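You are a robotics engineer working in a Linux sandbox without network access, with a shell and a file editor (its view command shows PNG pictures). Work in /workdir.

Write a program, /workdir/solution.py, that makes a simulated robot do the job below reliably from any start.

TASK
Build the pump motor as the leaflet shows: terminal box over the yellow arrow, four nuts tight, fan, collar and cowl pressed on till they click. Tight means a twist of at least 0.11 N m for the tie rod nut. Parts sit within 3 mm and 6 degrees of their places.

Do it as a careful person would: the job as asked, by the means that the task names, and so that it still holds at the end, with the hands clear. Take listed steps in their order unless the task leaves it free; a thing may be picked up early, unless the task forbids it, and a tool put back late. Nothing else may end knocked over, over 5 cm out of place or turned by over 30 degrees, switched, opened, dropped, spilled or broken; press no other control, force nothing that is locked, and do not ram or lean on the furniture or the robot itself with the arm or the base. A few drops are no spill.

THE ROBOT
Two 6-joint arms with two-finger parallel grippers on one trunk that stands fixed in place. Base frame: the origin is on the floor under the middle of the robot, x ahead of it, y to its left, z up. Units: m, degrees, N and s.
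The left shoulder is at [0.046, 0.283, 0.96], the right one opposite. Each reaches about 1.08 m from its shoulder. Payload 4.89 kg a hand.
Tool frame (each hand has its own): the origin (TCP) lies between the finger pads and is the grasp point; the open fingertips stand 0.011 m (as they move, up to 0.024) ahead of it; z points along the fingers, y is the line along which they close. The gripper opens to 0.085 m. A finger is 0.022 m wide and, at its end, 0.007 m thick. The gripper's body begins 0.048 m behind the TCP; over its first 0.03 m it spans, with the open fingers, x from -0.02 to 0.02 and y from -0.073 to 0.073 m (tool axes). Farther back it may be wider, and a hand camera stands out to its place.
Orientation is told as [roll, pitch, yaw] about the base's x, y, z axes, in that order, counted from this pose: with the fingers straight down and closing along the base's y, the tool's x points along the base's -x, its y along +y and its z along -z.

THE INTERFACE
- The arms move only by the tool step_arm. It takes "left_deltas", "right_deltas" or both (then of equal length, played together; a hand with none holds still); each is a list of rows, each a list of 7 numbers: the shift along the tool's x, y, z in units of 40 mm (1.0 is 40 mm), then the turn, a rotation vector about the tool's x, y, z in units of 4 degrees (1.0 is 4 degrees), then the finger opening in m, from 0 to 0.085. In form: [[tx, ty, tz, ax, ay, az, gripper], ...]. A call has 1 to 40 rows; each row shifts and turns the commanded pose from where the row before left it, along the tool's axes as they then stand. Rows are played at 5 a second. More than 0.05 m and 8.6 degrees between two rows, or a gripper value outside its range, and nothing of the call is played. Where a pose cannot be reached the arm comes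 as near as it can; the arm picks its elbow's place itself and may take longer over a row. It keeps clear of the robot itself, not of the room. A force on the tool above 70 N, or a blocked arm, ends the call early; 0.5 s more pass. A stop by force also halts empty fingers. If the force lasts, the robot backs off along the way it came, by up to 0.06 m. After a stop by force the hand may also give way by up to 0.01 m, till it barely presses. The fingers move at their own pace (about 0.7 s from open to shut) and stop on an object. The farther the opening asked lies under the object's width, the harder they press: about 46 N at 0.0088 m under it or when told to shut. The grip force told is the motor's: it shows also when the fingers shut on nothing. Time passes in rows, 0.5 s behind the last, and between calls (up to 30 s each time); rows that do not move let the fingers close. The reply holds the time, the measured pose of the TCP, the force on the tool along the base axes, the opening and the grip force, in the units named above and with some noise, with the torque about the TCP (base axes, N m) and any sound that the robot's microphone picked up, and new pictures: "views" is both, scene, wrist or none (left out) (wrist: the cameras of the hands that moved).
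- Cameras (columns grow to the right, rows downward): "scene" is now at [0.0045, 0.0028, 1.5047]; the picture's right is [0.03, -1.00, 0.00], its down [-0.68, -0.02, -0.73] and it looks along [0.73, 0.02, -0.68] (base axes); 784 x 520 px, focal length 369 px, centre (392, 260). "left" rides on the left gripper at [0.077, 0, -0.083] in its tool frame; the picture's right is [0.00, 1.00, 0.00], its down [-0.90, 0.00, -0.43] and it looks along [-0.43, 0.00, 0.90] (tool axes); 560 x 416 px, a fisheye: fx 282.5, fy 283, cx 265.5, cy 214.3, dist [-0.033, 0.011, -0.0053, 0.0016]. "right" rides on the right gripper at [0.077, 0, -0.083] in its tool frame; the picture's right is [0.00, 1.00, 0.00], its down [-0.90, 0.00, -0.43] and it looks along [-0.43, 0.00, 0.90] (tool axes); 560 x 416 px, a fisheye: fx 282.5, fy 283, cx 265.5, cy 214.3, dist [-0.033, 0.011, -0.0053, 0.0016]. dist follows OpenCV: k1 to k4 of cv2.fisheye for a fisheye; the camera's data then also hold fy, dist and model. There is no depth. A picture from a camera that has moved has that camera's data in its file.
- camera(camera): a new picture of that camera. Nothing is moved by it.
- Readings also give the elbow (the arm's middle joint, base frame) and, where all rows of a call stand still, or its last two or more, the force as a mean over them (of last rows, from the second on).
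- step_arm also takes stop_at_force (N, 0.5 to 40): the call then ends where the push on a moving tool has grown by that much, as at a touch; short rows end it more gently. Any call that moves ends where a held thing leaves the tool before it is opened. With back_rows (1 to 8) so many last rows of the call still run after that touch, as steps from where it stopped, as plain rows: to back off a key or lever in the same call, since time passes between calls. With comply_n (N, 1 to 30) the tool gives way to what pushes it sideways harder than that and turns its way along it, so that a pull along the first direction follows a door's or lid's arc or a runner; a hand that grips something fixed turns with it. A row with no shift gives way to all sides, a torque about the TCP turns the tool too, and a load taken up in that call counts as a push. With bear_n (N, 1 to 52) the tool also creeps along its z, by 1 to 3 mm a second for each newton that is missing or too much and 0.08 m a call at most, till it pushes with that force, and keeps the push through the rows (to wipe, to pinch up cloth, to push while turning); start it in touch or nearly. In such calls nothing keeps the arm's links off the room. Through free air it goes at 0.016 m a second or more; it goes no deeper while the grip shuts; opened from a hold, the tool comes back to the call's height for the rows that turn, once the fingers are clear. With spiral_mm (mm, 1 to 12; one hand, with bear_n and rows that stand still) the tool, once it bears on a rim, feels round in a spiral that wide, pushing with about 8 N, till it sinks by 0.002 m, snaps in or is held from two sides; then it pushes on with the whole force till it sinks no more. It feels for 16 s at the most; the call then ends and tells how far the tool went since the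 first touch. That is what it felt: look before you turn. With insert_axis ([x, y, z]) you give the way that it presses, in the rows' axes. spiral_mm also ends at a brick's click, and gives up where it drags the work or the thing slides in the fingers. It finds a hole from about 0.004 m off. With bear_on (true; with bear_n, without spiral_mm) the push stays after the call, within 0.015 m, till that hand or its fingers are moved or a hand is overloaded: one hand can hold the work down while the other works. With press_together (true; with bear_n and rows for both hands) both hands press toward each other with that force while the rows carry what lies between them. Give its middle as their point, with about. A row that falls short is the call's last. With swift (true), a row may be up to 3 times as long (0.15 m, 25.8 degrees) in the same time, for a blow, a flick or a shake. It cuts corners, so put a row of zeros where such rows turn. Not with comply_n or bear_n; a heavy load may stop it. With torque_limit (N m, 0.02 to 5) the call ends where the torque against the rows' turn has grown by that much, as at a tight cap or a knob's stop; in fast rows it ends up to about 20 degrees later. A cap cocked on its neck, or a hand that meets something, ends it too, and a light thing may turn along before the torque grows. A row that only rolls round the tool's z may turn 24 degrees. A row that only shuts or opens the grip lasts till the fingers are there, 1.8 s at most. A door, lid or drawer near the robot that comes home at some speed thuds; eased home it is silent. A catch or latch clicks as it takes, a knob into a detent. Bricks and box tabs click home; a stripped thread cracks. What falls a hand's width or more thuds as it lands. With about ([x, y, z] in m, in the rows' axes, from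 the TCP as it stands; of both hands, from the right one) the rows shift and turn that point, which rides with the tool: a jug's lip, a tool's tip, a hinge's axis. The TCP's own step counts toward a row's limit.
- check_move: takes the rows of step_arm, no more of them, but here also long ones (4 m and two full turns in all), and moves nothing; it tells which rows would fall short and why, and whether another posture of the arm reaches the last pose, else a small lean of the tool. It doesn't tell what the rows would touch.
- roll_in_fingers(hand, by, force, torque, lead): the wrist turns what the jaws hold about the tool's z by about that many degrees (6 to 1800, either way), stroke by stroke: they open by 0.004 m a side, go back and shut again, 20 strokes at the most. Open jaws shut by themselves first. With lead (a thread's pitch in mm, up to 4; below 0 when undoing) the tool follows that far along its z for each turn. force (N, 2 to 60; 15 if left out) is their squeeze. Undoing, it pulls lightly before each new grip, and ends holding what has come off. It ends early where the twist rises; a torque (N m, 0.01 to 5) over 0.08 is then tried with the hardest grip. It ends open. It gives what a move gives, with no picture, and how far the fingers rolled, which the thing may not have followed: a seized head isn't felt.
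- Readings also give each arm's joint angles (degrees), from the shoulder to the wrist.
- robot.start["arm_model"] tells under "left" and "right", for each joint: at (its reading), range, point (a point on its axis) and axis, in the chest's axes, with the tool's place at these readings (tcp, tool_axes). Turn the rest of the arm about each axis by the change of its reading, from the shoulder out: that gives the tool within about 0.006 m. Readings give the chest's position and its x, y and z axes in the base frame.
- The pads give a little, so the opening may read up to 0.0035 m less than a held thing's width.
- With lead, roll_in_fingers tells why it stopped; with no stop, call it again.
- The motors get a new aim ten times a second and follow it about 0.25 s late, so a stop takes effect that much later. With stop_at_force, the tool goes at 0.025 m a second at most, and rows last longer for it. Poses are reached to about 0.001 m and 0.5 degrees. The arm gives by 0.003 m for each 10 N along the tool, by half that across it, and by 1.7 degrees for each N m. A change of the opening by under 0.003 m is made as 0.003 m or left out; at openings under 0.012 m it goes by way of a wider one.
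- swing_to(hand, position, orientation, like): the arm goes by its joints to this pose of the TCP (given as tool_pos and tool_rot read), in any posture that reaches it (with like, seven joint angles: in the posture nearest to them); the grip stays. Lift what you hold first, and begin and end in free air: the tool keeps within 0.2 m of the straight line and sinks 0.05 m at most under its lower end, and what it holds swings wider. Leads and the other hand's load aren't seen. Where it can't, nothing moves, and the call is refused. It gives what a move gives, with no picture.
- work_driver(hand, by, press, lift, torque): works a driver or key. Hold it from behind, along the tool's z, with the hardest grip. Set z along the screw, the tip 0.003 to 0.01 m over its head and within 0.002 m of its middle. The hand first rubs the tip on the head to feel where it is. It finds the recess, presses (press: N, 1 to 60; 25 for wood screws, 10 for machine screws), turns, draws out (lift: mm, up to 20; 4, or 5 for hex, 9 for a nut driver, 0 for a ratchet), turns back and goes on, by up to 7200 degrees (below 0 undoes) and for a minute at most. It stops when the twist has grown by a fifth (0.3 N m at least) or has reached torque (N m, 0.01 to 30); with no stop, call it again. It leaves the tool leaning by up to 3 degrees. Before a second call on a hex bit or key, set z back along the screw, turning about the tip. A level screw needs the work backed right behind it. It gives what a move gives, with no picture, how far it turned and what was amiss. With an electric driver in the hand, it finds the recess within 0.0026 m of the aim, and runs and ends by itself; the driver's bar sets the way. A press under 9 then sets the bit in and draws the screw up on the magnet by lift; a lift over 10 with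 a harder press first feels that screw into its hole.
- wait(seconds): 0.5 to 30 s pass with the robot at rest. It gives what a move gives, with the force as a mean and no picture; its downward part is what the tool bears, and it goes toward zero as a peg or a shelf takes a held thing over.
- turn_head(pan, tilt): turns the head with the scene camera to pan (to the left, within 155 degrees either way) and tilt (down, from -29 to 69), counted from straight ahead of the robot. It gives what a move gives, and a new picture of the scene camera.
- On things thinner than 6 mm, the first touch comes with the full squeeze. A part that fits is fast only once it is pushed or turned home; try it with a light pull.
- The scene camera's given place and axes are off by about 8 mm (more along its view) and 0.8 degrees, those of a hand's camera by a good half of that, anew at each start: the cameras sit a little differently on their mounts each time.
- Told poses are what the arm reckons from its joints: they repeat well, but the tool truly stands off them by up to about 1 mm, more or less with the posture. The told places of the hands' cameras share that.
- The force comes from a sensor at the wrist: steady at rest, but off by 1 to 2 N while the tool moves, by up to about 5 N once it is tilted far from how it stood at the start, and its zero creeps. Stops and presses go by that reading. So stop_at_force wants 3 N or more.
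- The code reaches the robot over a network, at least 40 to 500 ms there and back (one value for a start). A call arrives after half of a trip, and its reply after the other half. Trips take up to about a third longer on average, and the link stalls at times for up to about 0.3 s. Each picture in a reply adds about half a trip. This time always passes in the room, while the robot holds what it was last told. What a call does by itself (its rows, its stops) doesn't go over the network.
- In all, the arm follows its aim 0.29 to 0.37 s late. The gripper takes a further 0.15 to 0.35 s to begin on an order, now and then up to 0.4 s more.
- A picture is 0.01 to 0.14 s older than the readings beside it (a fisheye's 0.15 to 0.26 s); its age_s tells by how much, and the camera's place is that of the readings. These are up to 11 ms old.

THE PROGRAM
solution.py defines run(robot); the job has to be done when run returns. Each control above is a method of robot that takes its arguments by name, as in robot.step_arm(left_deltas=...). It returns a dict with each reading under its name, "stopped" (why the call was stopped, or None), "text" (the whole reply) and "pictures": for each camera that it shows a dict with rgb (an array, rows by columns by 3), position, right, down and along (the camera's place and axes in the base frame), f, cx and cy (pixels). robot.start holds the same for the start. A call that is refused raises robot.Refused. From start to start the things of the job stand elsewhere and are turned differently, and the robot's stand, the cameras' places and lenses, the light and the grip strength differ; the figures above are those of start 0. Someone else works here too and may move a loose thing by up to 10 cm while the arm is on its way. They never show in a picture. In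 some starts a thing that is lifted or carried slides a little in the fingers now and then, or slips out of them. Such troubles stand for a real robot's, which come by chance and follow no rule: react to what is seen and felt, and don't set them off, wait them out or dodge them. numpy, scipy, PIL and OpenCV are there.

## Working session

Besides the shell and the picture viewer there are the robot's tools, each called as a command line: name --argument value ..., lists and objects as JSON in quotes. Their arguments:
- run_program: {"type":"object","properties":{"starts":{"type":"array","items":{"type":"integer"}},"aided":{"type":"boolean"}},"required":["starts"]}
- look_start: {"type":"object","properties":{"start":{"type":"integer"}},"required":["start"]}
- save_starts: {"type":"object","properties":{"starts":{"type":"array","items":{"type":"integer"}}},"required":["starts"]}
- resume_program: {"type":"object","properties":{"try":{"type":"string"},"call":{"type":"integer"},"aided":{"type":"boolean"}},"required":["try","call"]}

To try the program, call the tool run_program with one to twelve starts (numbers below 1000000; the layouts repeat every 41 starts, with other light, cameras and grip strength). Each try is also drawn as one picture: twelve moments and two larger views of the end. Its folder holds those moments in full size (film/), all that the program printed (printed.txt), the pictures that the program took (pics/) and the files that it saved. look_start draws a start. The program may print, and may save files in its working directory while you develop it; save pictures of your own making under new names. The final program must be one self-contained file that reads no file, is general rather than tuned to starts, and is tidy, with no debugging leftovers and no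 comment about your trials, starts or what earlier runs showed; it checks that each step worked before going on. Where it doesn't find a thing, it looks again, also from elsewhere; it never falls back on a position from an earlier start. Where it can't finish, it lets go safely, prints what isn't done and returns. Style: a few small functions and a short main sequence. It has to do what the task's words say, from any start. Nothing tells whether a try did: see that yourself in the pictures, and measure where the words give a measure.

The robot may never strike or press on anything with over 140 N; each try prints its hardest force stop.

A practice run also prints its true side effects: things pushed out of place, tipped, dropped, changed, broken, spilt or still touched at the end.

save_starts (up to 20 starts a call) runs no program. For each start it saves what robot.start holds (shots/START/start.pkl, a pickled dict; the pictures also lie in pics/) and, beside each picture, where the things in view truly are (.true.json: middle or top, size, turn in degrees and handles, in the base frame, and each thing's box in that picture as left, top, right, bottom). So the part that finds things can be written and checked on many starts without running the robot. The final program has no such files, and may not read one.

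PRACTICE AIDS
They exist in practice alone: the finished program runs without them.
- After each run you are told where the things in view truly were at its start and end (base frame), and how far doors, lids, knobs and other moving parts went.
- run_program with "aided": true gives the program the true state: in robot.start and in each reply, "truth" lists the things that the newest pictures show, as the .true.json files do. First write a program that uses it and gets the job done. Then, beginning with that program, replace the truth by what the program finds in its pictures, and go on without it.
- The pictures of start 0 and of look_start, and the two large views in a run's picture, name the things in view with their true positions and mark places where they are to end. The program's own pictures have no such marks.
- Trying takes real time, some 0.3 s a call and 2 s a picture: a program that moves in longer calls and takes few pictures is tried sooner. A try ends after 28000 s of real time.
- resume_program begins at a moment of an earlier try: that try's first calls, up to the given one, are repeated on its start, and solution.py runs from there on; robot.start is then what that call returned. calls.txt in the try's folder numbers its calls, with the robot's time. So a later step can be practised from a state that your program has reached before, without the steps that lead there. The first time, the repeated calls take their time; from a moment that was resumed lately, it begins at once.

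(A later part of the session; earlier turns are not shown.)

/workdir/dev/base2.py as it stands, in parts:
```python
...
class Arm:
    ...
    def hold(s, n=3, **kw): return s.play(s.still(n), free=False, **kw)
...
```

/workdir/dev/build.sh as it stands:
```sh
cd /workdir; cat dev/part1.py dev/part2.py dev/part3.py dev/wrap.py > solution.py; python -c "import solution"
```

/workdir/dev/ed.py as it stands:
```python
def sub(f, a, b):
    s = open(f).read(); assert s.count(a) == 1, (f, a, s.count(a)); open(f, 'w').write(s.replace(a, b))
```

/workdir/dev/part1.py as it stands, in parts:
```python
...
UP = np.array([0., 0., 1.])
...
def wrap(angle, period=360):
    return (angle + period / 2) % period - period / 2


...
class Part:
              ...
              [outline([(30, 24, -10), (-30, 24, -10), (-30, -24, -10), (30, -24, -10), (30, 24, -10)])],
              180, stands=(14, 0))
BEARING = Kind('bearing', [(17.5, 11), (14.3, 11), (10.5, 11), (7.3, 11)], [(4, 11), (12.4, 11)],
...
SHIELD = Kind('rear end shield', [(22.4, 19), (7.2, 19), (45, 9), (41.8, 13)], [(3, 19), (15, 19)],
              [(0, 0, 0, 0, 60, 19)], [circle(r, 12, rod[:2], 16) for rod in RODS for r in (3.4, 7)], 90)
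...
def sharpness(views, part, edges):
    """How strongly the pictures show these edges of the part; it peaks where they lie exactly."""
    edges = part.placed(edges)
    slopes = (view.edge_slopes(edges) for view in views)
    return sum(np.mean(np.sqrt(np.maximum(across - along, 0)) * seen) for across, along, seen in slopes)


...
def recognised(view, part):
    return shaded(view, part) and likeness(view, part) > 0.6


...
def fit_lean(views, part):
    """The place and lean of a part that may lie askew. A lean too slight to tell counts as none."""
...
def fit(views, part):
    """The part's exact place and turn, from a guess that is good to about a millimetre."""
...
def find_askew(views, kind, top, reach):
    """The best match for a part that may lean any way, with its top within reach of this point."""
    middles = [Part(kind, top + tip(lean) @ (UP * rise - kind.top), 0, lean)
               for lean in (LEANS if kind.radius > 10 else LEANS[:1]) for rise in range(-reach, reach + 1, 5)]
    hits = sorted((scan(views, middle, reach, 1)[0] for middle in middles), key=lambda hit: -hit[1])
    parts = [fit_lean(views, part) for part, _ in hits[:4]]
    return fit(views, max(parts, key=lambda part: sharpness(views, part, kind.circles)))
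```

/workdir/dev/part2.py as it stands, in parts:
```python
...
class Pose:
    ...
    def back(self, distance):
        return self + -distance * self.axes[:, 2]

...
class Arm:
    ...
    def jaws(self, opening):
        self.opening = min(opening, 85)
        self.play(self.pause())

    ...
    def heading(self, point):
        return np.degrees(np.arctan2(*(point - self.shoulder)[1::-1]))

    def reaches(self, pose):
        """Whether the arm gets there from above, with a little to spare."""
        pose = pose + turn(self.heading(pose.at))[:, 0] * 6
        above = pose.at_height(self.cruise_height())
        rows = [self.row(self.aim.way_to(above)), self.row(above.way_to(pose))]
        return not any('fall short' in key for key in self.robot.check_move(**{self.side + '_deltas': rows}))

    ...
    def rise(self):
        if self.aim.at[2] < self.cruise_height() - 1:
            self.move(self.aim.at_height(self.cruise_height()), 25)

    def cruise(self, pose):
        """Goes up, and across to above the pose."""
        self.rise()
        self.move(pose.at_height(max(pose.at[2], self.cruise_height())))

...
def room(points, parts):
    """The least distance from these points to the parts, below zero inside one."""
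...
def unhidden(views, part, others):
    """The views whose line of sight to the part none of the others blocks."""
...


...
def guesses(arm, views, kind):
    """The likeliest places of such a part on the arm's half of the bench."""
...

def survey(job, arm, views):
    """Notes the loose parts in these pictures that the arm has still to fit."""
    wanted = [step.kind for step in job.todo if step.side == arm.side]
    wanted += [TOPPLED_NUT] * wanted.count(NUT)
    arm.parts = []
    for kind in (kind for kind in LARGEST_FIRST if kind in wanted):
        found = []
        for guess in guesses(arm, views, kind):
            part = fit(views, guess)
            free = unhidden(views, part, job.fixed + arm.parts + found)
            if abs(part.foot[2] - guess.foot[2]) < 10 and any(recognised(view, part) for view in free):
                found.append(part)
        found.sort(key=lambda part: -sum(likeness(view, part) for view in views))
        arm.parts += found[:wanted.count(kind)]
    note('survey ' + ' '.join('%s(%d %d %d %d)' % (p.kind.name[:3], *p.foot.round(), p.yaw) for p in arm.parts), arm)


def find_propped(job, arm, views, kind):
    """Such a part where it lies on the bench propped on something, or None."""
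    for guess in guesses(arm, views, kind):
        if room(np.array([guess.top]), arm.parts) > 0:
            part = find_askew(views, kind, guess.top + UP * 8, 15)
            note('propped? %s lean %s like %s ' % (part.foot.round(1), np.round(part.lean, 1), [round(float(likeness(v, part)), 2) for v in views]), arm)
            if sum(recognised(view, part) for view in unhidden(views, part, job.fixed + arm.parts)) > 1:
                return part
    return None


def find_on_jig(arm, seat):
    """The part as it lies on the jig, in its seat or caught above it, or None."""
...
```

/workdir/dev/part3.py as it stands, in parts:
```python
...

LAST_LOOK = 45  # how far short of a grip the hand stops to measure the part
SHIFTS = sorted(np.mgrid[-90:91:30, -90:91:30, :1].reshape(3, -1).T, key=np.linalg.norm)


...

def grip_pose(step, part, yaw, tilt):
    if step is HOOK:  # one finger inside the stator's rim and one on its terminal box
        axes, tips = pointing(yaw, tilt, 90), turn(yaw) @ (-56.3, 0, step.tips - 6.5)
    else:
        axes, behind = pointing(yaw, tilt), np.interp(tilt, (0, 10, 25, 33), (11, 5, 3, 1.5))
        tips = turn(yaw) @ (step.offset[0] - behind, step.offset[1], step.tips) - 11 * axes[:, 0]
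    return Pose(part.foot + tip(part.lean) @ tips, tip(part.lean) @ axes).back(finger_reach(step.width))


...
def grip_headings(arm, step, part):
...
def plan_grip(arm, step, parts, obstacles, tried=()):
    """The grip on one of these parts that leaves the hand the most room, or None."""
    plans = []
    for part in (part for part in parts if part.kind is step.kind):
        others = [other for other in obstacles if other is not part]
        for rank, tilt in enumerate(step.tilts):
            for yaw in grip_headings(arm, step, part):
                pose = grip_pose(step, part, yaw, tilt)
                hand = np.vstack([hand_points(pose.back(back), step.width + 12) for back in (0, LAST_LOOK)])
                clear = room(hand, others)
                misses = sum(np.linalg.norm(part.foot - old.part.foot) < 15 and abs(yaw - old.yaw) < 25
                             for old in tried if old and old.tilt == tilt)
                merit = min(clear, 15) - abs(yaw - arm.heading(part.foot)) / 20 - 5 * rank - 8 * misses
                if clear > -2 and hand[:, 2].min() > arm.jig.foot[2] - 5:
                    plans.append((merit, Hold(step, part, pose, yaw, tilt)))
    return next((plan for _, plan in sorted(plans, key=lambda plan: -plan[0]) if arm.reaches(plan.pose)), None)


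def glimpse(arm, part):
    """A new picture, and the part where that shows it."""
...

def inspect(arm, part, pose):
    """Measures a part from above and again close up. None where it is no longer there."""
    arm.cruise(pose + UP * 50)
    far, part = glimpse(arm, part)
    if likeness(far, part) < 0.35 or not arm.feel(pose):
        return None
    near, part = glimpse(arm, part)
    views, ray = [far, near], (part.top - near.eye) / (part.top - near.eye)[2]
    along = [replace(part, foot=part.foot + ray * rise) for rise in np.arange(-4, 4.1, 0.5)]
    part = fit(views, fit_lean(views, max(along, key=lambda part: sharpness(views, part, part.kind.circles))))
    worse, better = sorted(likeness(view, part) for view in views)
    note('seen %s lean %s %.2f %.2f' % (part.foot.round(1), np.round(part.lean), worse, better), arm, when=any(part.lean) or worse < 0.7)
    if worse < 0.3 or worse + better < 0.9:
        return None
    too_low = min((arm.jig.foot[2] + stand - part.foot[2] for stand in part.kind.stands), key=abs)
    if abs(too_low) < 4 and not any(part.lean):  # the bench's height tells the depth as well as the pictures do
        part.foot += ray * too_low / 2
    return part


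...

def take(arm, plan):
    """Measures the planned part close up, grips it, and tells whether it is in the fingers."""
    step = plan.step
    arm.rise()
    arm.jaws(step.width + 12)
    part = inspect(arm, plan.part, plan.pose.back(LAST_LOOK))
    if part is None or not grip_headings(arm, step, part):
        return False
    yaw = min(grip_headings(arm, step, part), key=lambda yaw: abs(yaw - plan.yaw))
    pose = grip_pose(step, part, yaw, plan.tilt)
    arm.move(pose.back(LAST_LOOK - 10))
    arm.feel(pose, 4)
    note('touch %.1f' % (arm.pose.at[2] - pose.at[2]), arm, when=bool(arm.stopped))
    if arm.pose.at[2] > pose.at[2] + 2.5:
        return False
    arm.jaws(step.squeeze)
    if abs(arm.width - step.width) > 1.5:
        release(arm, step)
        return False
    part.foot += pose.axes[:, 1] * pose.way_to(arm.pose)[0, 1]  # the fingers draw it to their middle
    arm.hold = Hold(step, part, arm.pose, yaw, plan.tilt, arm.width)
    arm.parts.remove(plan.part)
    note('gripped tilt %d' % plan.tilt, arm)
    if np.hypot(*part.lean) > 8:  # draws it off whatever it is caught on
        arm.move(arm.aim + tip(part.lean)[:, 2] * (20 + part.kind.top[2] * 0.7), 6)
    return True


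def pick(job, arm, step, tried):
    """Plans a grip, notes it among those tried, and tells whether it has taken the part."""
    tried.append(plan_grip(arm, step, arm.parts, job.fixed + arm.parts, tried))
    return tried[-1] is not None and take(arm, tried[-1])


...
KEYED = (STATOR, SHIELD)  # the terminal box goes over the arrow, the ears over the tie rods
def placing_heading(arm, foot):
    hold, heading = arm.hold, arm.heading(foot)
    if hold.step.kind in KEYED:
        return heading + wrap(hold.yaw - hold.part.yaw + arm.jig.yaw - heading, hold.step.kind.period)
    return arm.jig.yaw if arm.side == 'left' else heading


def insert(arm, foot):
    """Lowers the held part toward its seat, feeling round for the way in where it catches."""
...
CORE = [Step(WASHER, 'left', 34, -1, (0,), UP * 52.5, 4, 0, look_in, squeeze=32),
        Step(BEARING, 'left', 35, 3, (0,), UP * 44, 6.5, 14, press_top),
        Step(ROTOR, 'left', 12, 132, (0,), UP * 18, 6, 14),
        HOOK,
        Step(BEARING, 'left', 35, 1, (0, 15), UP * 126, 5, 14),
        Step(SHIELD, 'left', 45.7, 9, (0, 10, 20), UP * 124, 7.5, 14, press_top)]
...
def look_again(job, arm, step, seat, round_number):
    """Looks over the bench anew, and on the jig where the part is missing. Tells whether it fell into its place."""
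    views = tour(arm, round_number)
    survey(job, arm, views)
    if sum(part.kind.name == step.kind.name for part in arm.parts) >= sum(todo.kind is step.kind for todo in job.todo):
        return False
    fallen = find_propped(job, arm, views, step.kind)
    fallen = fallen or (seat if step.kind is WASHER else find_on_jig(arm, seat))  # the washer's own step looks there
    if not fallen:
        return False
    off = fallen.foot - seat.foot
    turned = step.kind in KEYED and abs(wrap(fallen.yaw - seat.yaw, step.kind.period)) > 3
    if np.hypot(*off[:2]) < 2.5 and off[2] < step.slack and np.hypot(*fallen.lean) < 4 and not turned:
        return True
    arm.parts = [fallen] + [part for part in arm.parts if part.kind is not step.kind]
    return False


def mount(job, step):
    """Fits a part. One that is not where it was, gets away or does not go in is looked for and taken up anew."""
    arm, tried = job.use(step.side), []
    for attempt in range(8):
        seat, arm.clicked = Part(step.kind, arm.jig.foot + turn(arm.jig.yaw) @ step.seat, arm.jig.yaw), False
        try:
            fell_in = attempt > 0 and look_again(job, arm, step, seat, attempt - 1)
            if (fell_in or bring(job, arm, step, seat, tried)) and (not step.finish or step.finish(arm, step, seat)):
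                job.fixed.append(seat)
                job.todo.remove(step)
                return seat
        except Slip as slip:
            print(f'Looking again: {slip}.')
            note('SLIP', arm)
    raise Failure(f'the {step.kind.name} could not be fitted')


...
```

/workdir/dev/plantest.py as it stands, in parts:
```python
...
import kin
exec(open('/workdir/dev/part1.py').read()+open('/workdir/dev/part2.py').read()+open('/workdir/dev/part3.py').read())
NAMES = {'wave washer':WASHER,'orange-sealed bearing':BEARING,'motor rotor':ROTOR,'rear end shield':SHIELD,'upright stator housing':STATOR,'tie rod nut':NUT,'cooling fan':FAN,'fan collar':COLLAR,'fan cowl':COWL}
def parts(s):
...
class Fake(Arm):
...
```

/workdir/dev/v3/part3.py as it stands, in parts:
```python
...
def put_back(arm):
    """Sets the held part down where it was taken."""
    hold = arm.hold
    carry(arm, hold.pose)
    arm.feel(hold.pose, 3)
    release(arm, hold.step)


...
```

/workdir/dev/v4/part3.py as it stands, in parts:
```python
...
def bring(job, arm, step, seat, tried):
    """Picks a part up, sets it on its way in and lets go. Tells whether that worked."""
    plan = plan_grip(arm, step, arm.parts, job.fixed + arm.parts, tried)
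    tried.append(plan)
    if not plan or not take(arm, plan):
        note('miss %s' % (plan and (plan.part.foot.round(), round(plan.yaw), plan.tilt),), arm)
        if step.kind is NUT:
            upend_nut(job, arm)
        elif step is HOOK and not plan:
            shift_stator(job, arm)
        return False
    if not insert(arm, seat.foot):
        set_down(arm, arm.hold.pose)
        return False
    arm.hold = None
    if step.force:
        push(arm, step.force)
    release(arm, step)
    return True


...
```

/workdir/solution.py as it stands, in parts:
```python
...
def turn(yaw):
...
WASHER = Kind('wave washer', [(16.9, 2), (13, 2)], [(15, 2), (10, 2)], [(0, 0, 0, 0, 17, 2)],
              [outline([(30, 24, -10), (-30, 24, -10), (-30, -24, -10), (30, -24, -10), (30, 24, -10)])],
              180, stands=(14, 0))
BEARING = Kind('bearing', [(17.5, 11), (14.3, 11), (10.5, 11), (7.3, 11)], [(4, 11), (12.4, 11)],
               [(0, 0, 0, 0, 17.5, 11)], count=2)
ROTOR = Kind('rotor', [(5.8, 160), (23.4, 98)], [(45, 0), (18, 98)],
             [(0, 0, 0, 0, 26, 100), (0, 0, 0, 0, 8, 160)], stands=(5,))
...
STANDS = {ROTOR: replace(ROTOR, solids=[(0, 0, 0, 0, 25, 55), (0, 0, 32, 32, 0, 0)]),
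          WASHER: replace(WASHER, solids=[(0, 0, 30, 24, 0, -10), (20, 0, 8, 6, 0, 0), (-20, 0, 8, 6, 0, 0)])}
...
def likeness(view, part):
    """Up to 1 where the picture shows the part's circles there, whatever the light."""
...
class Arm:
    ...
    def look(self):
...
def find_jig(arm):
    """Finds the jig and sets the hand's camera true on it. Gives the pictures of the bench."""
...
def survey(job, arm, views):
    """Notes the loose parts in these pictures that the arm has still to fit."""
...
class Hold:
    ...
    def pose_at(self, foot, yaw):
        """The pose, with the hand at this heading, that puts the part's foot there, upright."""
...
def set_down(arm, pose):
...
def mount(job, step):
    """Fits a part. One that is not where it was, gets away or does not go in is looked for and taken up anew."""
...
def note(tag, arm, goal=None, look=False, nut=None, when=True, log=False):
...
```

```bash
cd /workdir/dev; cp -r part1.py part2.py part3.py v4/ 2>/dev/null; mkdir -p v5; cp part?.py v5/; python - <<'EOF'
from ed import sub
sub('part1.py', """              180, stands=(14, 0))""", """              180, stands=(14, 0), tone=lambda rgb: rgb[1] ** 3 / rgb[0] ** 2)""")
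sub('part1.py', """    parts = [fit_lean(views, part) for part, _ in hits[:4]]
    return fit(views, max(parts, key=lambda part: sharpness(views, part, kind.circles)))""",
"""    parts = [fit_lean(views, part) for part, _ in hits[:4]]
    return fit(views, max(parts, key=lambda part: sharpness(views, part, kind.circles) * (np.hypot(*part.lean) < 45)))""")
sub('part2.py', """    for guess in guesses(arm, views, kind):
        if room(np.array([guess.top]), arm.parts) > 0:
            part = find_askew(views, kind, guess.top + UP * 8, 15)
""", """    for guess in guesses(arm, views, kind):
        if room(np.array([guess.foot * (1, 1, 0)]), arm.parts) > 0:
            part = find_askew(views, kind, guess.top + UP * 8, 15)
""")
sub('part2.py', """            if sum(recognised(view, part) for view in unhidden(views, part, job.fixed + arm.parts)) > 1:
                return part""", """            free = unhidden(views, part, job.fixed + arm.parts)
            if np.hypot(*part.lean) < 45 and sum(recognised(view, part) for view in free) > 1:
                return part""")
sub('part3.py', """                clear = room(hand, others)
""", """                clear, sunk = room(hand, others), max(0, arm.jig.foot[2] - hand[:, 2].min())
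""")
sub('part3.py', """                merit = min(clear, 15) - abs(yaw - arm.heading(part.foot)) / 20 - 5 * rank - 8 * misses
                if clear > -2 and hand[:, 2].min() > arm.jig.foot[2] - 5:""",
"""                merit = min(clear, 15) - abs(yaw - arm.heading(part.foot)) / 20 - 5 * rank - 8 * misses - 3 * sunk
                if clear > -2 and sunk < 5:""")
sub('part3.py', '''def inspect(arm, part, pose):
    """Measures a part from above and again close up. None where it is no longer there."""
    arm.cruise(pose + UP * 50)
    far, part = glimpse(arm, part)
''', '''def inspect(arm, plan):
    """Measures the planned part from above and again close up. None where it is no longer there."""
    pose = plan.pose.back(LAST_LOOK)
    arm.rise()
    arm.jaws(plan.step.width + 12)
    arm.cruise(pose + UP * 50)
    far, part = glimpse(arm, plan.part)
''')
sub('part3.py', '''def take(arm, plan):
    """Measures the planned part close up, grips it, and tells whether it is in the fingers."""
    step = plan.step
    arm.rise()
    arm.jaws(step.width + 12)
    part = inspect(arm, plan.part, plan.pose.back(LAST_LOOK))
    if part is None or not grip_headings(arm, step, part):
        return False
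    yaw =''', '''def take(arm, plan, part):
    """Grips the part as it was measured close up, and tells whether it is in the fingers."""
    step = plan.step
    yaw =''')
sub('part3.py', '''    tried.append(plan_grip(arm, step, arm.parts, job.fixed + arm.parts, tried))
    return tried[-1] is not None and take(arm, tried[-1])
''', '''    plan = plan_grip(arm, step, arm.parts, job.fixed + arm.parts, tried)
    part = plan and inspect(arm, plan)
    if part and np.hypot(*part.lean) > ASKEW and not any(plan.part.lean):  # that calls for another grip
        arm.parts[arm.parts.index(plan.part)] = part
        return pick(job, arm, step, tried)
    tried.append(plan)
    return bool(part and grip_headings(arm, step, part)) and take(arm, plan, part)
''')
sub('part3.py', "    if np.hypot(*part.lean) > 8:  # draws", "    if np.hypot(*part.lean) > ASKEW:  # draws")
sub('part3.py', """LAST_LOOK = 45  # how far short of a grip the hand stops to measure the part
""", """LAST_LOOK = 45  # how far short of a grip the hand stops to measure the part
ASKEW = 8  # lean from which a part counts as propped on something
""")
sub('part3.py', """    hold, heading = arm.hold, arm.heading(foot)
    if hold.step.kind in KEYED:
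        return heading + wrap(hold.yaw - hold.part.yaw + arm.jig.yaw - heading, hold.step.kind.period)
    return arm.jig.yaw if arm.side == 'left' else heading""", """    hold = arm.hold
    if hold.step.kind in KEYED:
        return hold.yaw + wrap(arm.jig.yaw - hold.part.yaw, hold.step.kind.period)
    return arm.jig.yaw if arm.side == 'left' else arm.heading(foot)""")
sub('part3.py', "for attempt in range(8):", "for attempt in range(10):")
EOF
python plantest.py; python - <<'EOF'
import sys; sys.path.insert(0,'/workdir/dev')
from plantest import *
a=Fake('left')
for foot in ([838,40,864],[870,-20,864],[890,60,864]):
  for tilt in (0,10,20):
    print(foot,tilt,[y for y in range(-180,180,15) if not a.reaches(grip_pose(CORE[5],Part(SHIELD,np.array(foot,float)),y,tilt))])
EOF
grep -h " jig " ../runs/05[014]*/notes.txt | awk '{print $4,$5,$6,$7,$8,$9}' | head -60 | tr '\n' ';'
```

```text
2 rear:t10 c46 | 4 rear:t10 c46 | 5 stat:NONE | 9 rear:t10 c52 | 11 rear:t10 c46 | 12 rear:t20 c96 | 14 bear:t15 c6 rear:t20 c30 | 15 stat:NONE | 16 bear:t0 c3 | 18 stat:t18 c5 rear:t10 c43 | 20 rear:t10 c48 | 21 stat:NONE | 22 rear:t10 c47 | 23 rear:t20 c17 | 26 rear:t20 c23 | 28 bear:t0 c4 nut:t33 c4 | 29 rear:t20 c30 | 30 rear:t10 c68 | 32 rear:t10 c42 | 33 nut:t33 c0 | 36 nut:t33 c0 | [838, 40, 864] 0 [165]
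[838, 40, 864] 10 [-180, -165, -150, 105, 120, 135, 150, 165]
[838, 40, 864] 20 [-180, -165, -150, -135, 90, 105, 120, 135, 150, 165]
[870, -20, 864] 0 [-180, -165, -150, -135, -120, -105, -90, -75, -60, -45, -30, -15, 0, 15, 30, 45, 60, 75, 90, 105, 120, 135, 150, 165]
[870, -20, 864] 10 [-180, -165, -150, -135, -120, -105, -90, -75, 15, 30, 45, 60, 75, 90, 105, 120, 135, 150, 165]
[870, -20, 864] 20 [-180, -165, -150, -135, -120, -105, 45, 60, 75, 90, 105, 120, 135, 150, 165]
[890, 60, 864] 0 [-180, -165, -150, -135, -120, -105, -90, -75, -60, -45, -30, -15, 0, 15, 30, 45, 60, 75, 90, 105, 120, 135, 150, 165]
[890, 60, 864] 10 [-180, -165, -150, -135, -120, -105, -90, 45, 60, 75, 90, 105, 120, 135, 150, 165]
[890, 60, 864] 20 [-180, -165, -150, -135, -120, -105, 60, 75, 90, 105, 120, 135, 150, 165]
[850. 39.6 740.6] -0.3 w85.1 F(-1;[850.2 39.3 740.3] -0.1 w85.1 F(2;[850. 39.8 740.9] -0.3 w85.1 F(-0;[850.3 39.9 739.9] 0.1 w85.1 F(-0;[849.4 39.9 740.5] -0.0 w85.0 F(0;[849. 39.3 739.2] 0.1 w85.0 F(-0;[849.9 39.5 741.2] -0.1 w85.3 F(-1;[850. 39.6 739.8] 0.2 w85.3 F(0;[849.8 39.6 740.7] -0.2 w85.1 F(0;[850.1 39. 740.4] -0.1 w85.1 F(1;[851. 39.9 740.4] -0.1 w85.1 F(1;[851.1 40.5 740.7] 0.2 w85.1 F(1;[850.2 39.2 740.9] -0.2 w85.1 F(0;[850.1 39.3 740.1] 0.2 w85.1 F(-0;[850. 39.7 741. ] -0.1 w85.3;[850.2 39.6 739.7] 0.3 w85.3 F(0;[849.8 39.6 741. ] -0.3 w85.2;[850.8 40.4 740.3] 0.2 w85.2 F(1;[849.4 39.4 741.1] -0.2 w85.3 F(0;[849.5 38.9 741.3] -0.2 w85.3 F(1;[850.5 40.2 741.5] -0.1 w85.3 F(2;[850.7 39. 740.1] -0.1 w85.3 F(1;[849.6 39.8 740.6] -0.3 w85.3 F(-1;[849.5 38.9 739.9] 0.2 w85.3 F(-0;[850.2 39.6 740.7] -0.1 w85.1 F(-0;[849.5 39.4 739. ] 0.1 w85.1;[849.7 39.9 740.5] -0.1 w85.1 F(-0;[850.9 39.3 740.8] 0.2 w85.1 F(1;[850.6 39.4 741.5] -0.3 w85.1 F(1;[850. 39.5 740.1] -0.1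 w85.1 F(0;[850.2 39.8 741.1] -0.3 w85.1 F(0;[850.9 39.3 740.2] 0.0 w85.1 F(-0;[849.6 39.4 740.3] -0.2 w85.3 F(-1;[849.9 40. 739.7] 0.1 w85.3 F(0;[849.8 39.5 740.6] -0.2 w85.1 F(-0;[850. 39.6 739.9] 0.0 w85.1 F(0;[850.1 39.1 741.6] 0.0 w85.2 F(-0;[849.8 39.3 740.6] -0.1 w85.2 F(1;[850.1 39.7 741.6] -0.3 w85.2 F(1;[848.8 39.8 739.4] 0.1 w85.2 F(1;
```

```bash
cd /workdir; sh dev/build.sh; cat >> solution.py <<'EOF'

def build(job):
    arm = job.arm = job.arms['left']
    views = find_jig(arm)
    job.fixed = [arm.jig]
    survey(job, arm, views)
    job.fixed += [replace(part, kind=STANDS[part.kind]) for part in arm.parts if part.kind is ROTOR]
    mount(job, CORE[0])
    arm.rise(); arm.look(); note('end', arm)
EOF
```

```text
(no output)
```

resume_program --try "053_start29" --call 78 --aided true

```text
start 29: the program ran to its end; ended at 813 s after 256 calls; force stops 0; side effects: none; picture: runs/057_start29/film.png
truly, at the start (base frame, m): wave washer middle [0.73, 0.37, 0.755], turned -90.0 degrees; orange-sealed bearing middle [0.807, 0.28, 0.745], turned -107.0 degrees; orange-sealed bearing middle [0.7, 0.233, 0.745], turned -53.0 degrees; motor rotor middle [0.87, 0.24, 0.825], turned -90.0 degrees; upright stator housing middle [0.842, -0.112, 0.778], turned -105.0 degrees; rear end shield middle [0.989, 0.323, 0.749], turned -119.0 degrees; tie rod nut middle [0.738, -0.114, 0.745], turned -64.0 degrees; tie rod nut middle [0.664, -0.128, 0.745], turned -48.0 degrees; tie rod nut middle [0.717, -0.081, 0.745], turned -75.0 degrees; tie rod nut middle [0.711, -0.236, 0.745], turned -36.0 degrees; cooling fan middle [0.896, -0.265, 0.751], turned -103.0 degrees; fan collar middle [0.806, -0.289, 0.744], turned -127.0 degrees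; fan cowl middle [1.032, -0.187, 0.765], turned -83.0 degrees; nut driver middle [0.664, 0.057, 0.755], turned -70.0 degrees
truly, at the end (base frame, m): wave washer middle [0.798, 0.252, 0.747], turned -4.0 degrees; orange-sealed bearing middle [0.807, 0.28, 0.745], turned -107.0 degrees; orange-sealed bearing middle [0.7, 0.233, 0.745], turned -53.0 degrees; motor rotor middle [0.87, 0.24, 0.825], turned -90.0 degrees; upright stator housing middle [0.842, -0.112, 0.778], turned -105.0 degrees; rear end shield middle [0.989, 0.323, 0.749], turned -119.0 degrees; tie rod nut middle [0.738, -0.114, 0.745], turned -64.0 degrees; tie rod nut middle [0.664, -0.128, 0.745], turned -48.0 degrees; tie rod nut middle [0.717, -0.081, 0.745], turned -75.0 degrees; tie rod nut middle [0.711, -0.236, 0.745], turned -36.0 degrees; cooling fan middle [0.896, -0.265, 0.751], turned -103.0 degrees; fan collar middle [0.806, -0.289, 0.744], turned -127.0 degrees; fan cowl middle [1.032, -0.187, 0.765], turned -83.0 degrees; nut driver middle [0.664, 0.057, 0.755], turned -70.0 degrees
Not done: the wave washer could not be fitted. Still to fit: wave washer, bearing, rotor, stator housing, bearing, rear end shield, nut, nut, nut, nut, fan, collar, cowl
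```

```bash
cd /workdir; cut -c1-220 runs/057_start29/notes.txt | head -50
```

```text
31 184 survey rea(989 323 741 -29) rot(870 240 744 0) bea(807 280 740 0) bea(700 233 740 0) wav(795 254 743 62)   w85.2 F(1 0 -0)
31 184 miss None   w85.2 F(1 0 -0)
44 213 survey rea(989 323 740 -29) rot(870 240 744 0) bea(807 280 740 0) bea(701 233 739 0) wav(794 254 742 66)   w85.2 F(-0 -0 -0)
52 237 seen [794.6 253.2 745.6] lean [20. -7.] 0.54 0.69   w46.4 F(0 -0 1)
61 254 seen [794.9 253.1 745.3] lean [ 17. -13.] 0.70 0.76   w46.4 F(-0 0 -0)
64 261   STOP stopped in row 1 (left hand): the held thing left the tool; the commanded pose is now the measured one
66 264 miss (array([795., 253., 746.]), 62, 0)   w42.4 F(-0 1 -0)
80 285 survey rea(989 323 740 -29) rot(870 240 744 0) bea(807 280 739 0) bea(701 233 739 0)   w85.2 F(1 -0 0)
80 285 propped? [657.5  77.8 757.3] lean [7.5 6.7] like [0.51, 0.0, 0.0, 0.51]    w85.2 F(1 -0 0)
80 285 propped? [628.3 157.7 768.8] lean [25.5 13.3] like [0.47, 0.0, 0.0, 0.53]    w85.2 F(1 -0 0)
80 285 propped? [657.6  77.6 757.5] lean [8.5 5.5] like [0.5, 0.0, 0.0, 0.5]    w85.2 F(1 -0 0)
80 285 propped? [866.8 -62.6 737.2] lean [4.8 0.2] like [0.0, 0.37, 0.46, 0.0]    w85.2 F(1 -0 0)
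80 285 propped? [628.2 157.7 769. ] lean [25.2 13.6] like [0.47, 0.0, 0.0, 0.53]    w85.2 F(1 -0 0)
85 327 washer [-2. -2.  0.] 0.39   w41.6 F(-0 -0 -0)
89 333 washer [2. 0. 0.] 0.36   w41.6 F(-0 -0 0)
103 352 survey rea(989 323 740 -29) rot(870 240 744 0) bea(807 281 739 0) bea(701 233 739 0)   w85.2 F(0 -0 0)
103 352 propped? [656.9  78.1 757.9] lean [7.2 7.6] like [0.52, 0.0, 0.0, 0.5]    w85.2 F(0 -0 0)
103 352 propped? [797.7 253.  745.7] lean [21.3 -8.3] like [0.53, 0.81, 0.6, 0.45]    w85.2 F(0 -0 0)
103 352 propped? [797.9 253.1 745.6] lean [20.8 -8.3] like [0.53, 0.8, 0.6, 0.44]    w85.2 F(0 -0 0)
103 352 propped? [656.8  78.3 758.2] lean [7.  8.5] like [0.52, 0.0, 0.0, 0.49]    w85.2 F(0 -0 0)
103 352 propped? [850.7  39.5 789.3] lean [-3.5 -4.9] like [0.0, 0.74, 0.64, 0.75]    w85.2 F(0 -0 0)
108 394 washer [-2. -2.  0.] 0.39   w42.0 F(-0 0 0)
112 400 washer [2. 0. 0.] 0.36   w42.0 F(0 -1 -0)
126 419 survey rea(989 323 741 -29) rot(870 240 743 0) bea(807 281 739 0) bea(700 233 740 0)   w85.2 F(0 0 -1)
126 419 propped? [657.1  79.  759. ] lean [8.1 8.2] like [0.53, 0.0, 0.0, 0.49]    w85.2 F(0 0 -1)
126 419 propped? [797.4 253.3 745.7] lean [20.7 -7.3] like [0.73, 0.69, 0.0, 0.46]    w85.2 F(0 0 -1)
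134 459 seen [798.2 253.2 745.1] lean [ 18. -13.] 0.66 0.74   w46.4 F(1 0 -0)
139 471 miss (array([797., 253., 746.]), 62, 0)   w42.4 F(1 1 -1)
153 491 survey rea(989 323 740 -29) rot(870 240 743 0) bea(807 281 739 0) bea(701 233 739 0)   w85.2 F(-0 1 -1)
153 491 propped? [657.1  79.1 758.9] lean [ 5.8 10.4] like [0.54, 0.0, 0.0, 0.47]    w85.2 F(-0 1 -1)
153 491 propped? [630.1 156.2 758.9] lean [-50.4 -14.6] like [0.44, 0.0, 0.0, 0.63]    w85.2 F(-0 1 -1)
153 491 propped? [798.4 253.1 745.3] lean [22.  -4.4] like [0.81, 0.85, 0.48, 0.41]    w85.2 F(-0 1 -1)
153 491 propped? [657.6  78.8 757.1] lean [13.7  4.4] like [0.51, 0.0, 0.0, 0.5]    w85.2 F(-0 1 -1)
153 491 propped? [854.2  37.  786.3] lean [-0. -0.] like [0.83, 0.0, 0.49, 0.55]    w85.2 F(-0 1 -1)
158 532 washer [-2. -2.  0.] 0.42   w42.0 F(-0 0 0)
162 538 washer [2. 0. 0.] 0.38   w42.0 F(-1 0 0)
176 558 survey rea(989 324 740 -29) rot(870 241 743 0) bea(807 281 739 0) bea(701 233 739 0)   w85.2 F(1 -0 -0)
176 558 propped? [657.9  78.3 757.5] lean [6.8 9.4] like [0.51, 0.0, 0.0, 0.55]    w85.2 F(1 -0 -0)
176 558 propped? [853.4  37.8 787.1] lean [-5.1 -3.6] like [0.0, 0.8, 0.54, 0.74]    w85.2 F(1 -0 -0)
176 558 propped? [627.4 157.7 769.1] lean [28.5  9.2] like [0.43, 0.0, 0.0, 0.49]    w85.2 F(1 -0 -0)
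176 558 propped? [797.6 253.2 746.1] lean [21.3 -3.3] like [0.67, 0.81, 0.39, 0.32]    w85.2 F(1 -0 -0)
176 558 propped? [853.4  37.9 787. ] lean [-5.6 -4.3] like [0.0, 0.8, 0.55, 0.74]    w85.2 F(1 -0 -0)
176 558 propped? [657.2  78.3 757.8] lean [ 6.6 10. ] like [0.49, 0.0, 0.0, 0.56]    w85.2 F(1 -0 -0)
181 600 washer [-2. -2.  0.] 0.39   w42.4 F(1 -0 1)
185 607 washer [2. 0. 0.] 0.38   w42.4 F(-0 -0 -0)
199 625 survey rea(989 323 741 -28) rot(870 240 744 0) bea(807 280 740 0) bea(700 233 740 0)   w85.2 F(1 0 0)
199 625 propped? [656.1  78.3 759.1] lean [9.9 6.4] like [0.52, 0.0, 0.0, 0.51]    w85.2 F(1 0 0)
199 625 propped? [797.9 253.  745.7] lean [25.8 -3.1] like [0.55, 0.78, 0.54, 0.47]    w85.2 F(1 0 0)
199 625 propped? [629.7 153.2 762.2] lean [35.  14.6] like [0.67, 0.0, 0.0, 0.33]    w85.2 F(1 0 0)
199 625 propped? [797.8 253.  745.8] lean [25.4 -2.9] like [0.55, 0.78, 0.54, 0.46]    w85.2 F(1 0 0)
```

```bash
cd /workdir/dev; python - <<'EOF'
from ed import sub
sub('part3.py', '''    fallen = find_propped(job, arm, views, step.kind)
    fallen = fallen or (seat if step.kind is WASHER else find_on_jig(arm, seat))  # the washer's own step looks there
    if not fallen:
        return False
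''', '''    fallen = (step.kind is not WASHER and find_on_jig(arm, seat)) or find_propped(job, arm, views, step.kind)
    if not fallen:
        return step.kind is WASHER  # its own step looks for it in the pocket
''')
sub('part2.py', '''            if np.hypot(*part.lean) < 45 and sum(recognised(view, part) for view in free) > 1:
                return part''', '''            likely = np.hypot(*part.lean) < 45 and sum(likeness(view, part) > 0.53 for view in free) > 1
            if likely and any(recognised(view, part) for view in free):
                return part''')
sub('part3.py', '''def grip_pose(step, part, yaw, tilt):''', '''def as_gripped(part):
    """The part as the fingers are to meet it: a leaning washer is too thin to be held but down at its lowest edge."""
    if part.kind is not WASHER:
        return part
    return Part(WASHER, part.foot - UP * WASHER.radius * np.sin(np.radians(np.hypot(*part.lean))))


def grip_pose(step, part, yaw, tilt):''')
sub('part3.py', "                pose = grip_pose(step, part, yaw, tilt)\n", "                pose = grip_pose(step, as_gripped(part), yaw, tilt)\n")
sub('part3.py', "and take(arm, plan, part)", "and take(arm, plan, as_gripped(part))")
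EOF
cd /workdir; sh dev/build.sh; cat >> solution.py <<'EOF'

def build(job):
    arm = job.arm = job.arms['left']
    views = find_jig(arm)
    job.fixed = [arm.jig]
    survey(job, arm, views)
    job.fixed += [replace(part, kind=STANDS[part.kind]) for part in arm.parts if part.kind is ROTOR]
    mount(job, CORE[0])
    arm.rise(); arm.look(); note('end', arm)
EOF
```

```text
(no output)
```

resume_program --try "053_start29" --call 78 --aided true

```text
start 29: the program ran to its end; ended at 651 s after 209 calls; force stops 0; side effects: none; picture: runs/058_start29/film.png
truly, at the start (base frame, m): wave washer middle [0.73, 0.37, 0.755], turned -90.0 degrees; orange-sealed bearing middle [0.807, 0.28, 0.745], turned -107.0 degrees; orange-sealed bearing middle [0.7, 0.233, 0.745], turned -53.0 degrees; motor rotor middle [0.87, 0.24, 0.825], turned -90.0 degrees; upright stator housing middle [0.842, -0.112, 0.778], turned -105.0 degrees; rear end shield middle [0.989, 0.323, 0.749], turned -119.0 degrees; tie rod nut middle [0.738, -0.114, 0.745], turned -64.0 degrees; tie rod nut middle [0.664, -0.128, 0.745], turned -48.0 degrees; tie rod nut middle [0.717, -0.081, 0.745], turned -75.0 degrees; tie rod nut middle [0.711, -0.236, 0.745], turned -36.0 degrees; cooling fan middle [0.896, -0.265, 0.751], turned -103.0 degrees; fan collar middle [0.806, -0.289, 0.744], turned -127.0 degrees; fan cowl middle [1.032, -0.187, 0.765], turned -83.0 degrees; nut driver middle [0.664, 0.057, 0.755], turned -70.0 degrees
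truly, at the end (base frame, m): wave washer middle [0.794, 0.252, 0.747], turned 1.0 degrees; orange-sealed bearing middle [0.807, 0.28, 0.745], turned -107.0 degrees; orange-sealed bearing middle [0.7, 0.233, 0.745], turned -53.0 degrees; motor rotor middle [0.87, 0.24, 0.825], turned -90.0 degrees; upright stator housing middle [0.842, -0.112, 0.778], turned -105.0 degrees; rear end shield middle [0.989, 0.323, 0.749], turned -119.0 degrees; tie rod nut middle [0.664, -0.128, 0.745], turned -48.0 degrees; cooling fan middle [0.896, -0.265, 0.751], turned -103.0 degrees; fan collar middle [0.806, -0.289, 0.744], turned -127.0 degrees; fan cowl middle [1.032, -0.187, 0.765], turned -83.0 degrees; nut driver middle [0.664, 0.057, 0.755], turned -70.0 degrees
Not done: the wave washer could not be fitted. Still to fit: wave washer, bearing, rotor, stator housing, bearing, rear end shield, nut, nut, nut, nut, fan, collar, cowl
```

```bash
cd /workdir; cut -c1-220 runs/058_start29/notes.txt | head -30
```

```text
31 184 survey rea(989 323 741 -29) rot(870 240 743 0) bea(807 280 740 0) bea(701 233 739 0) wav(795 254 742 62)   w85.2 F(0 1 -0)
31 184 miss None   w85.2 F(0 1 -0)
44 213 survey rea(989 323 740 -29) rot(870 240 744 0) bea(807 281 739 0) bea(701 233 739 0) wav(794 252 746 58)   w85.2 F(0 -0 -0)
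52 236 seen [795.2 253.6 744.5] lean [20. -9.] 0.54 0.67   w46.4 F(-0 -0 1)
52 236 miss None   w46.4 F(-0 -0 1)
66 257 survey rea(989 324 741 -29) rot(870 240 744 0) bea(807 281 739 0) bea(701 233 739 0)   w85.2 F(1 1 0)
66 257 propped? [657.8  77.6 757. ] lean [7.9 5.6] like [0.51, 0.0, 0.0, 0.5]    w85.2 F(1 1 0)
66 257 propped? [628.2 159.  771. ] lean [27.6 14.4] like [0.4, 0.0, 0.0, 0.51]    w85.2 F(1 1 0)
66 257 propped? [794.6 253.6 745.6] lean [18.7 -8.8] like [0.78, 0.73, 0.56, 0.42]    w85.2 F(1 1 0)
66 257 propped? [794.6 253.6 745.6] lean [18.7 -8.7] like [0.78, 0.73, 0.55, 0.42]    w85.2 F(1 1 0)
66 257 propped? [658.   77.9 756.8] lean [8.  5.7] like [0.5, 0.0, 0.0, 0.52]    w85.2 F(1 1 0)
66 257 propped? [866.6 -60.  739. ] lean [5.6 2.8] like [0.0, 0.37, 0.48, 0.0]    w85.2 F(1 1 0)
71 298 washer [-2. -2.  0.] 0.41   w42.4 F(-0 -0 1)
75 304 washer [2. 0. 0.] 0.38   w42.4 F(-0 -1 -0)
89 324 survey rea(988 323 741 -29) rot(870 240 744 0) bea(807 281 740 0) bea(701 233 739 0) wav(796 252 740 67)   w85.2 F(0 -0 0)
89 324 miss None   w85.2 F(0 -0 0)
102 349 survey rea(988 323 741 -29) rot(870 240 744 0) bea(807 280 740 0) bea(701 233 739 0)   w85.2 F(0 1 0)
102 349 propped? [657.7  79.1 759.1] lean [10.8  4.7] like [0.55, 0.0, 0.0, 0.48]    w85.2 F(0 1 0)
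102 349 propped? [630.1 156.  760.9] lean [-44.7 -16.7] like [0.45, 0.0, 0.0, 0.63]    w85.2 F(0 1 0)
102 349 propped? [794.9 253.7 746.2] lean [21.8 -9.5] like [0.66, 0.65, 0.0, 0.6]    w85.2 F(0 1 0)
102 349 miss None   w85.2 F(0 1 0)
115 396 survey rea(989 323 740 -29) rot(870 240 743 0) bea(807 281 739 0) bea(701 233 739 0)   w85.2 F(0 1 0)
115 396 propped? [657.8  79.1 759. ] lean [ 9.9 11.2] like [0.52, 0.0, 0.0, 0.5]    w85.2 F(0 1 0)
115 396 propped? [630.7 155.9 759.6] lean [-48.7 -15.4] like [0.47, 0.0, 0.0, 0.63]    w85.2 F(0 1 0)
115 396 propped? [795.1 253.5 745. ] lean [18.1 -8. ] like [0.84, 0.72, 0.61, 0.52]    w85.2 F(0 1 0)
115 396 miss None   w85.2 F(0 1 0)
128 442 survey rea(989 324 740 -29) rot(870 240 743 0) bea(807 281 739 0) bea(701 233 739 0)   w85.2 F(0 0 0)
128 442 propped? [658.   77.8 756.5] lean [9.6 6.1] like [0.48, 0.0, 0.0, 0.55]    w85.2 F(0 0 0)
128 442 propped? [854.   38.7 787.1] lean [-4.  -4.7] like [0.0, 0.78, 0.57, 0.76]    w85.2 F(0 0 0)
128 442 propped? [794.6 253.7 745.6] lean [19.2 -7.7] like [0.75, 0.8, 0.52, 0.49]    w85.2 F(0 0 0)
```

```bash
cd /workdir/dev; cat inject.py; echo ------; cat quick.py
```

```text
_carry = carry
_dropped = set()
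def carry(arm, goal):
    import random
    kind = arm.hold.step.kind
    key = arm.hold.step if kind is not NUT else NUT
    rng = random.Random(str(arm.robot.start['left_tool_pos']) + kind.name + str(len(_dropped)))
    if kind in INJECT and id(key) not in _dropped:
        _dropped.add(id(key))
        share = rng.choice(INJECT[kind])
        arm.move(arm.aim + UP * 20, 10)
        if share < 0:
            arm.move(arm.aim + UP * -share, 25)
        else:
            if kind is ROTOR: arm.move(arm.aim.at_height(arm.jig.foot[2] + 67 + arm.hold.hang))
            else: arm.rise()
            arm.move(arm.aim.after(arm.aim.way_to(goal.at_height(arm.aim.at[2])) * share))
        note('INJECT %s' % share, arm)
        opening = arm.opening
        arm.jaws(arm.width + 8); arm.jaws(opening)
        note('INJECT did not drop', arm)
    _carry(arm, goal)
------

for _s in NUTS: _s.finish = None
tighten = lambda arm, nut: None
```

```bash
cd /workdir; sh dev/build.sh; cat >> solution.py <<'EOF'

def build(job):
    arm = job.arm = job.arms['left']
    views = find_jig(arm)
    job.fixed = [arm.jig]
    survey(job, arm, views)
    job.fixed += [replace(part, kind=STANDS[part.kind]) for part in arm.parts if part.kind in STANDS]
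    assert pick(job, arm, CORE[0], [])
    best = None
    for b in [p for p in arm.parts if p.kind is BEARING]:
        for a in range(-60, 241, 30):
            foot = b.foot + turn(a)[:, 0] * 26 + UP * 15
            pose = arm.hold.pose_at(foot, wrap(a, 180))
            c = min(room(np.array([foot]), [p for p in job.fixed + arm.parts if p is not b]), 70) + np.random.rand() * 10
            if (best is None or c > best[0]) and arm.reaches(pose): best = (c, pose)
    set_down(arm, best[1])
    arm.rise(); arm.look(); note('dropped %s' % [o for o in arm.robot.truth if o['name'] == 'wave washer'], arm)
    mount(job, CORE[0])
    arm.rise(); arm.look(); note('end %s' % [o for o in arm.robot.truth if o['name'] == 'wave washer'], arm)
EOF
```

```text
(no output)
```

run_program --starts '[0,1,2]' --aided true

```text
start 0: the program ran to its end; ended at 210 s after 107 calls; force stops 0; side effects: none; picture: runs/059_start0/film.png
truly, at the start (base frame, m): wave washer middle [0.73, 0.37, 0.755], turned -90.0 degrees; orange-sealed bearing middle [0.672, 0.224, 0.745], turned -96.0 degrees; orange-sealed bearing middle [0.671, 0.288, 0.745], turned -119.0 degrees; motor rotor middle [0.87, 0.24, 0.825], turned -90.0 degrees; upright stator housing middle [0.864, -0.203, 0.778], turned -109.0 degrees; rear end shield middle [0.828, 0.364, 0.749], turned -100.0 degrees; cooling fan middle [0.889, -0.355, 0.751], turned -91.0 degrees; fan collar middle [0.672, -0.32, 0.744], turned -84.0 degrees; fan cowl middle [1.017, -0.279, 0.765], turned -93.0 degrees; nut driver middle [0.664, -0.013, 0.755], turned -94.0 degrees
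truly, at the end (base frame, m): wave washer middle [0.85, 0.04, 0.783], turned -83.0 degrees; orange-sealed bearing middle [0.672, 0.224, 0.745], turned -96.0 degrees; orange-sealed bearing middle [0.671, 0.288, 0.745], turned -119.0 degrees; motor rotor middle [0.87, 0.24, 0.825], turned -90.0 degrees; upright stator housing middle [0.864, -0.203, 0.778], turned -109.0 degrees; rear end shield middle [0.828, 0.364, 0.749], turned -100.0 degrees; tie rod nut middle [0.719, -0.113, 0.745], turned -115.0 degrees; tie rod nut middle [0.722, -0.154, 0.745], turned -70.0 degrees; tie rod nut middle [0.725, -0.206, 0.745], turned -28.0 degrees; tie rod nut middle [0.701, -0.243, 0.745], turned -85.0 degrees; cooling fan middle [0.889, -0.355, 0.751], turned -91.0 degrees; fan collar middle [0.672, -0.32, 0.744], turned -84.0 degrees; fan cowl middle [1.017, -0.279, 0.765], turned -93.0 degrees; nut driver middle [0.664, -0.013, 0.755], turned -94.0 degrees
Done: the motor is built.

start 1: the program ran to its end; ended at 189 s after 98 calls; force stops 0; side effects: none; picture: runs/059_start1/film.png
truly, at the start (base frame, m): wave washer middle [0.73, 0.37, 0.755], turned -90.0 degrees; orange-sealed bearing middle [0.687, 0.216, 0.745], turned -61.0 degrees; orange-sealed bearing middle [0.688, 0.308, 0.745], turned -60.0 degrees; motor rotor middle [0.87, 0.24, 0.825], turned -90.0 degrees; upright stator housing middle [0.842, -0.106, 0.778], turned -106.0 degrees; rear end shield middle [0.825, 0.356, 0.749], turned -114.0 degrees; tie rod nut middle [0.624, -0.232, 0.745], turned -30.0 degrees; cooling fan middle [0.89, -0.354, 0.751], turned -83.0 degrees; fan collar middle [0.666, -0.28, 0.744], turned -86.0 degrees; fan cowl middle [1.016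, -0.303, 0.765], turned -107.0 degrees; nut driver middle [0.676, 0.064, 0.755], turned -64.0 degrees
truly, at the end (base frame, m): wave washer middle [0.851, 0.04, 0.783], turned -91.0 degrees; orange-sealed bearing middle [0.687, 0.216, 0.745], turned -61.0 degrees; orange-sealed bearing middle [0.688, 0.308, 0.745], turned -60.0 degrees; motor rotor middle [0.87, 0.24, 0.825], turned -90.0 degrees; upright stator housing middle [0.842, -0.106, 0.778], turned -106.0 degrees; rear end shield middle [0.825, 0.356, 0.749], turned -114.0 degrees; tie rod nut middle [0.737, -0.096, 0.745], turned -115.0 degrees; tie rod nut middle [0.667, -0.104, 0.745], turned -43.0 degrees; tie rod nut middle [0.732, -0.208, 0.745], turned -78.0 degrees; tie rod nut middle [0.624, -0.232, 0.745], turned -30.0 degrees; cooling fan middle [0.89, -0.354, 0.751], turned -83.0 degrees; fan collar middle [0.666, -0.28, 0.744], turned -86.0 degrees; fan cowl middle [1.016, -0.303, 0.765], turned -107.0 degrees; nut driver middle [0.676, 0.064, 0.755], turned -64.0 degrees
Done: the motor is built.

start 2: the program ran to its end; ended at 80 s after 51 calls; force stops 0; side effects: none; picture: runs/059_start2/film.png
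truly, at the start (base frame, m): wave washer middle [0.73, 0.37, 0.755], turned -90.0 degrees; orange-sealed bearing middle [0.675, 0.215, 0.745], turned -110.0 degrees; orange-sealed bearing middle [0.769, 0.287, 0.745], turned -70.0 degrees; motor rotor middle [0.87, 0.24, 0.825], turned -90.0 degrees; upright stator housing middle [0.966, -0.149, 0.778], turned -64.0 degrees; rear end shield middle [0.957, 0.348, 0.749], turned -99.0 degrees; tie rod nut middle [0.675, -0.08, 0.745], turned -107.0 degrees; tie rod nut middle [0.75, -0.153, 0.745], turned -59.0 degrees; cooling fan middle [0.818, -0.258, 0.751], turned -101.0 degrees; fan collar middle [0.627, -0.226, 0.744], turned -87.0 degrees; fan cowl middle [1.042, -0.313, 0.765], turned -72.0 degrees; nut driver middle [0.703, 0.062, 0.755], turned -71.0 degrees
truly, at the end (base frame, m): wave washer middle [0.73, 0.303, 0.741], turned 88.0 degrees; orange-sealed bearing middle [0.675, 0.215, 0.745], turned -110.0 degrees; orange-sealed bearing middle [0.769, 0.287, 0.745], turned -70.0 degrees; motor rotor middle [0.87, 0.24, 0.825], turned -90.0 degrees; upright stator housing middle [0.966, -0.149, 0.778], turned -64.0 degrees; rear end shield middle [0.957, 0.348, 0.749], turned -99.0 degrees; cooling fan middle [0.818, -0.258, 0.751], turned -101.0 degrees; fan collar middle [0.627, -0.226, 0.744], turned -87.0 degrees; fan cowl middle [1.042, -0.313, 0.765], turned -72.0 degrees; nut driver middle [0.703, 0.062, 0.755], turned -71.0 degrees
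Not done: the wave washer slipped out. Still to fit: wave washer, bearing, rotor, stator housing, bearing, rear end shield, nut, nut, nut, nut, fan, collar, cowl
```

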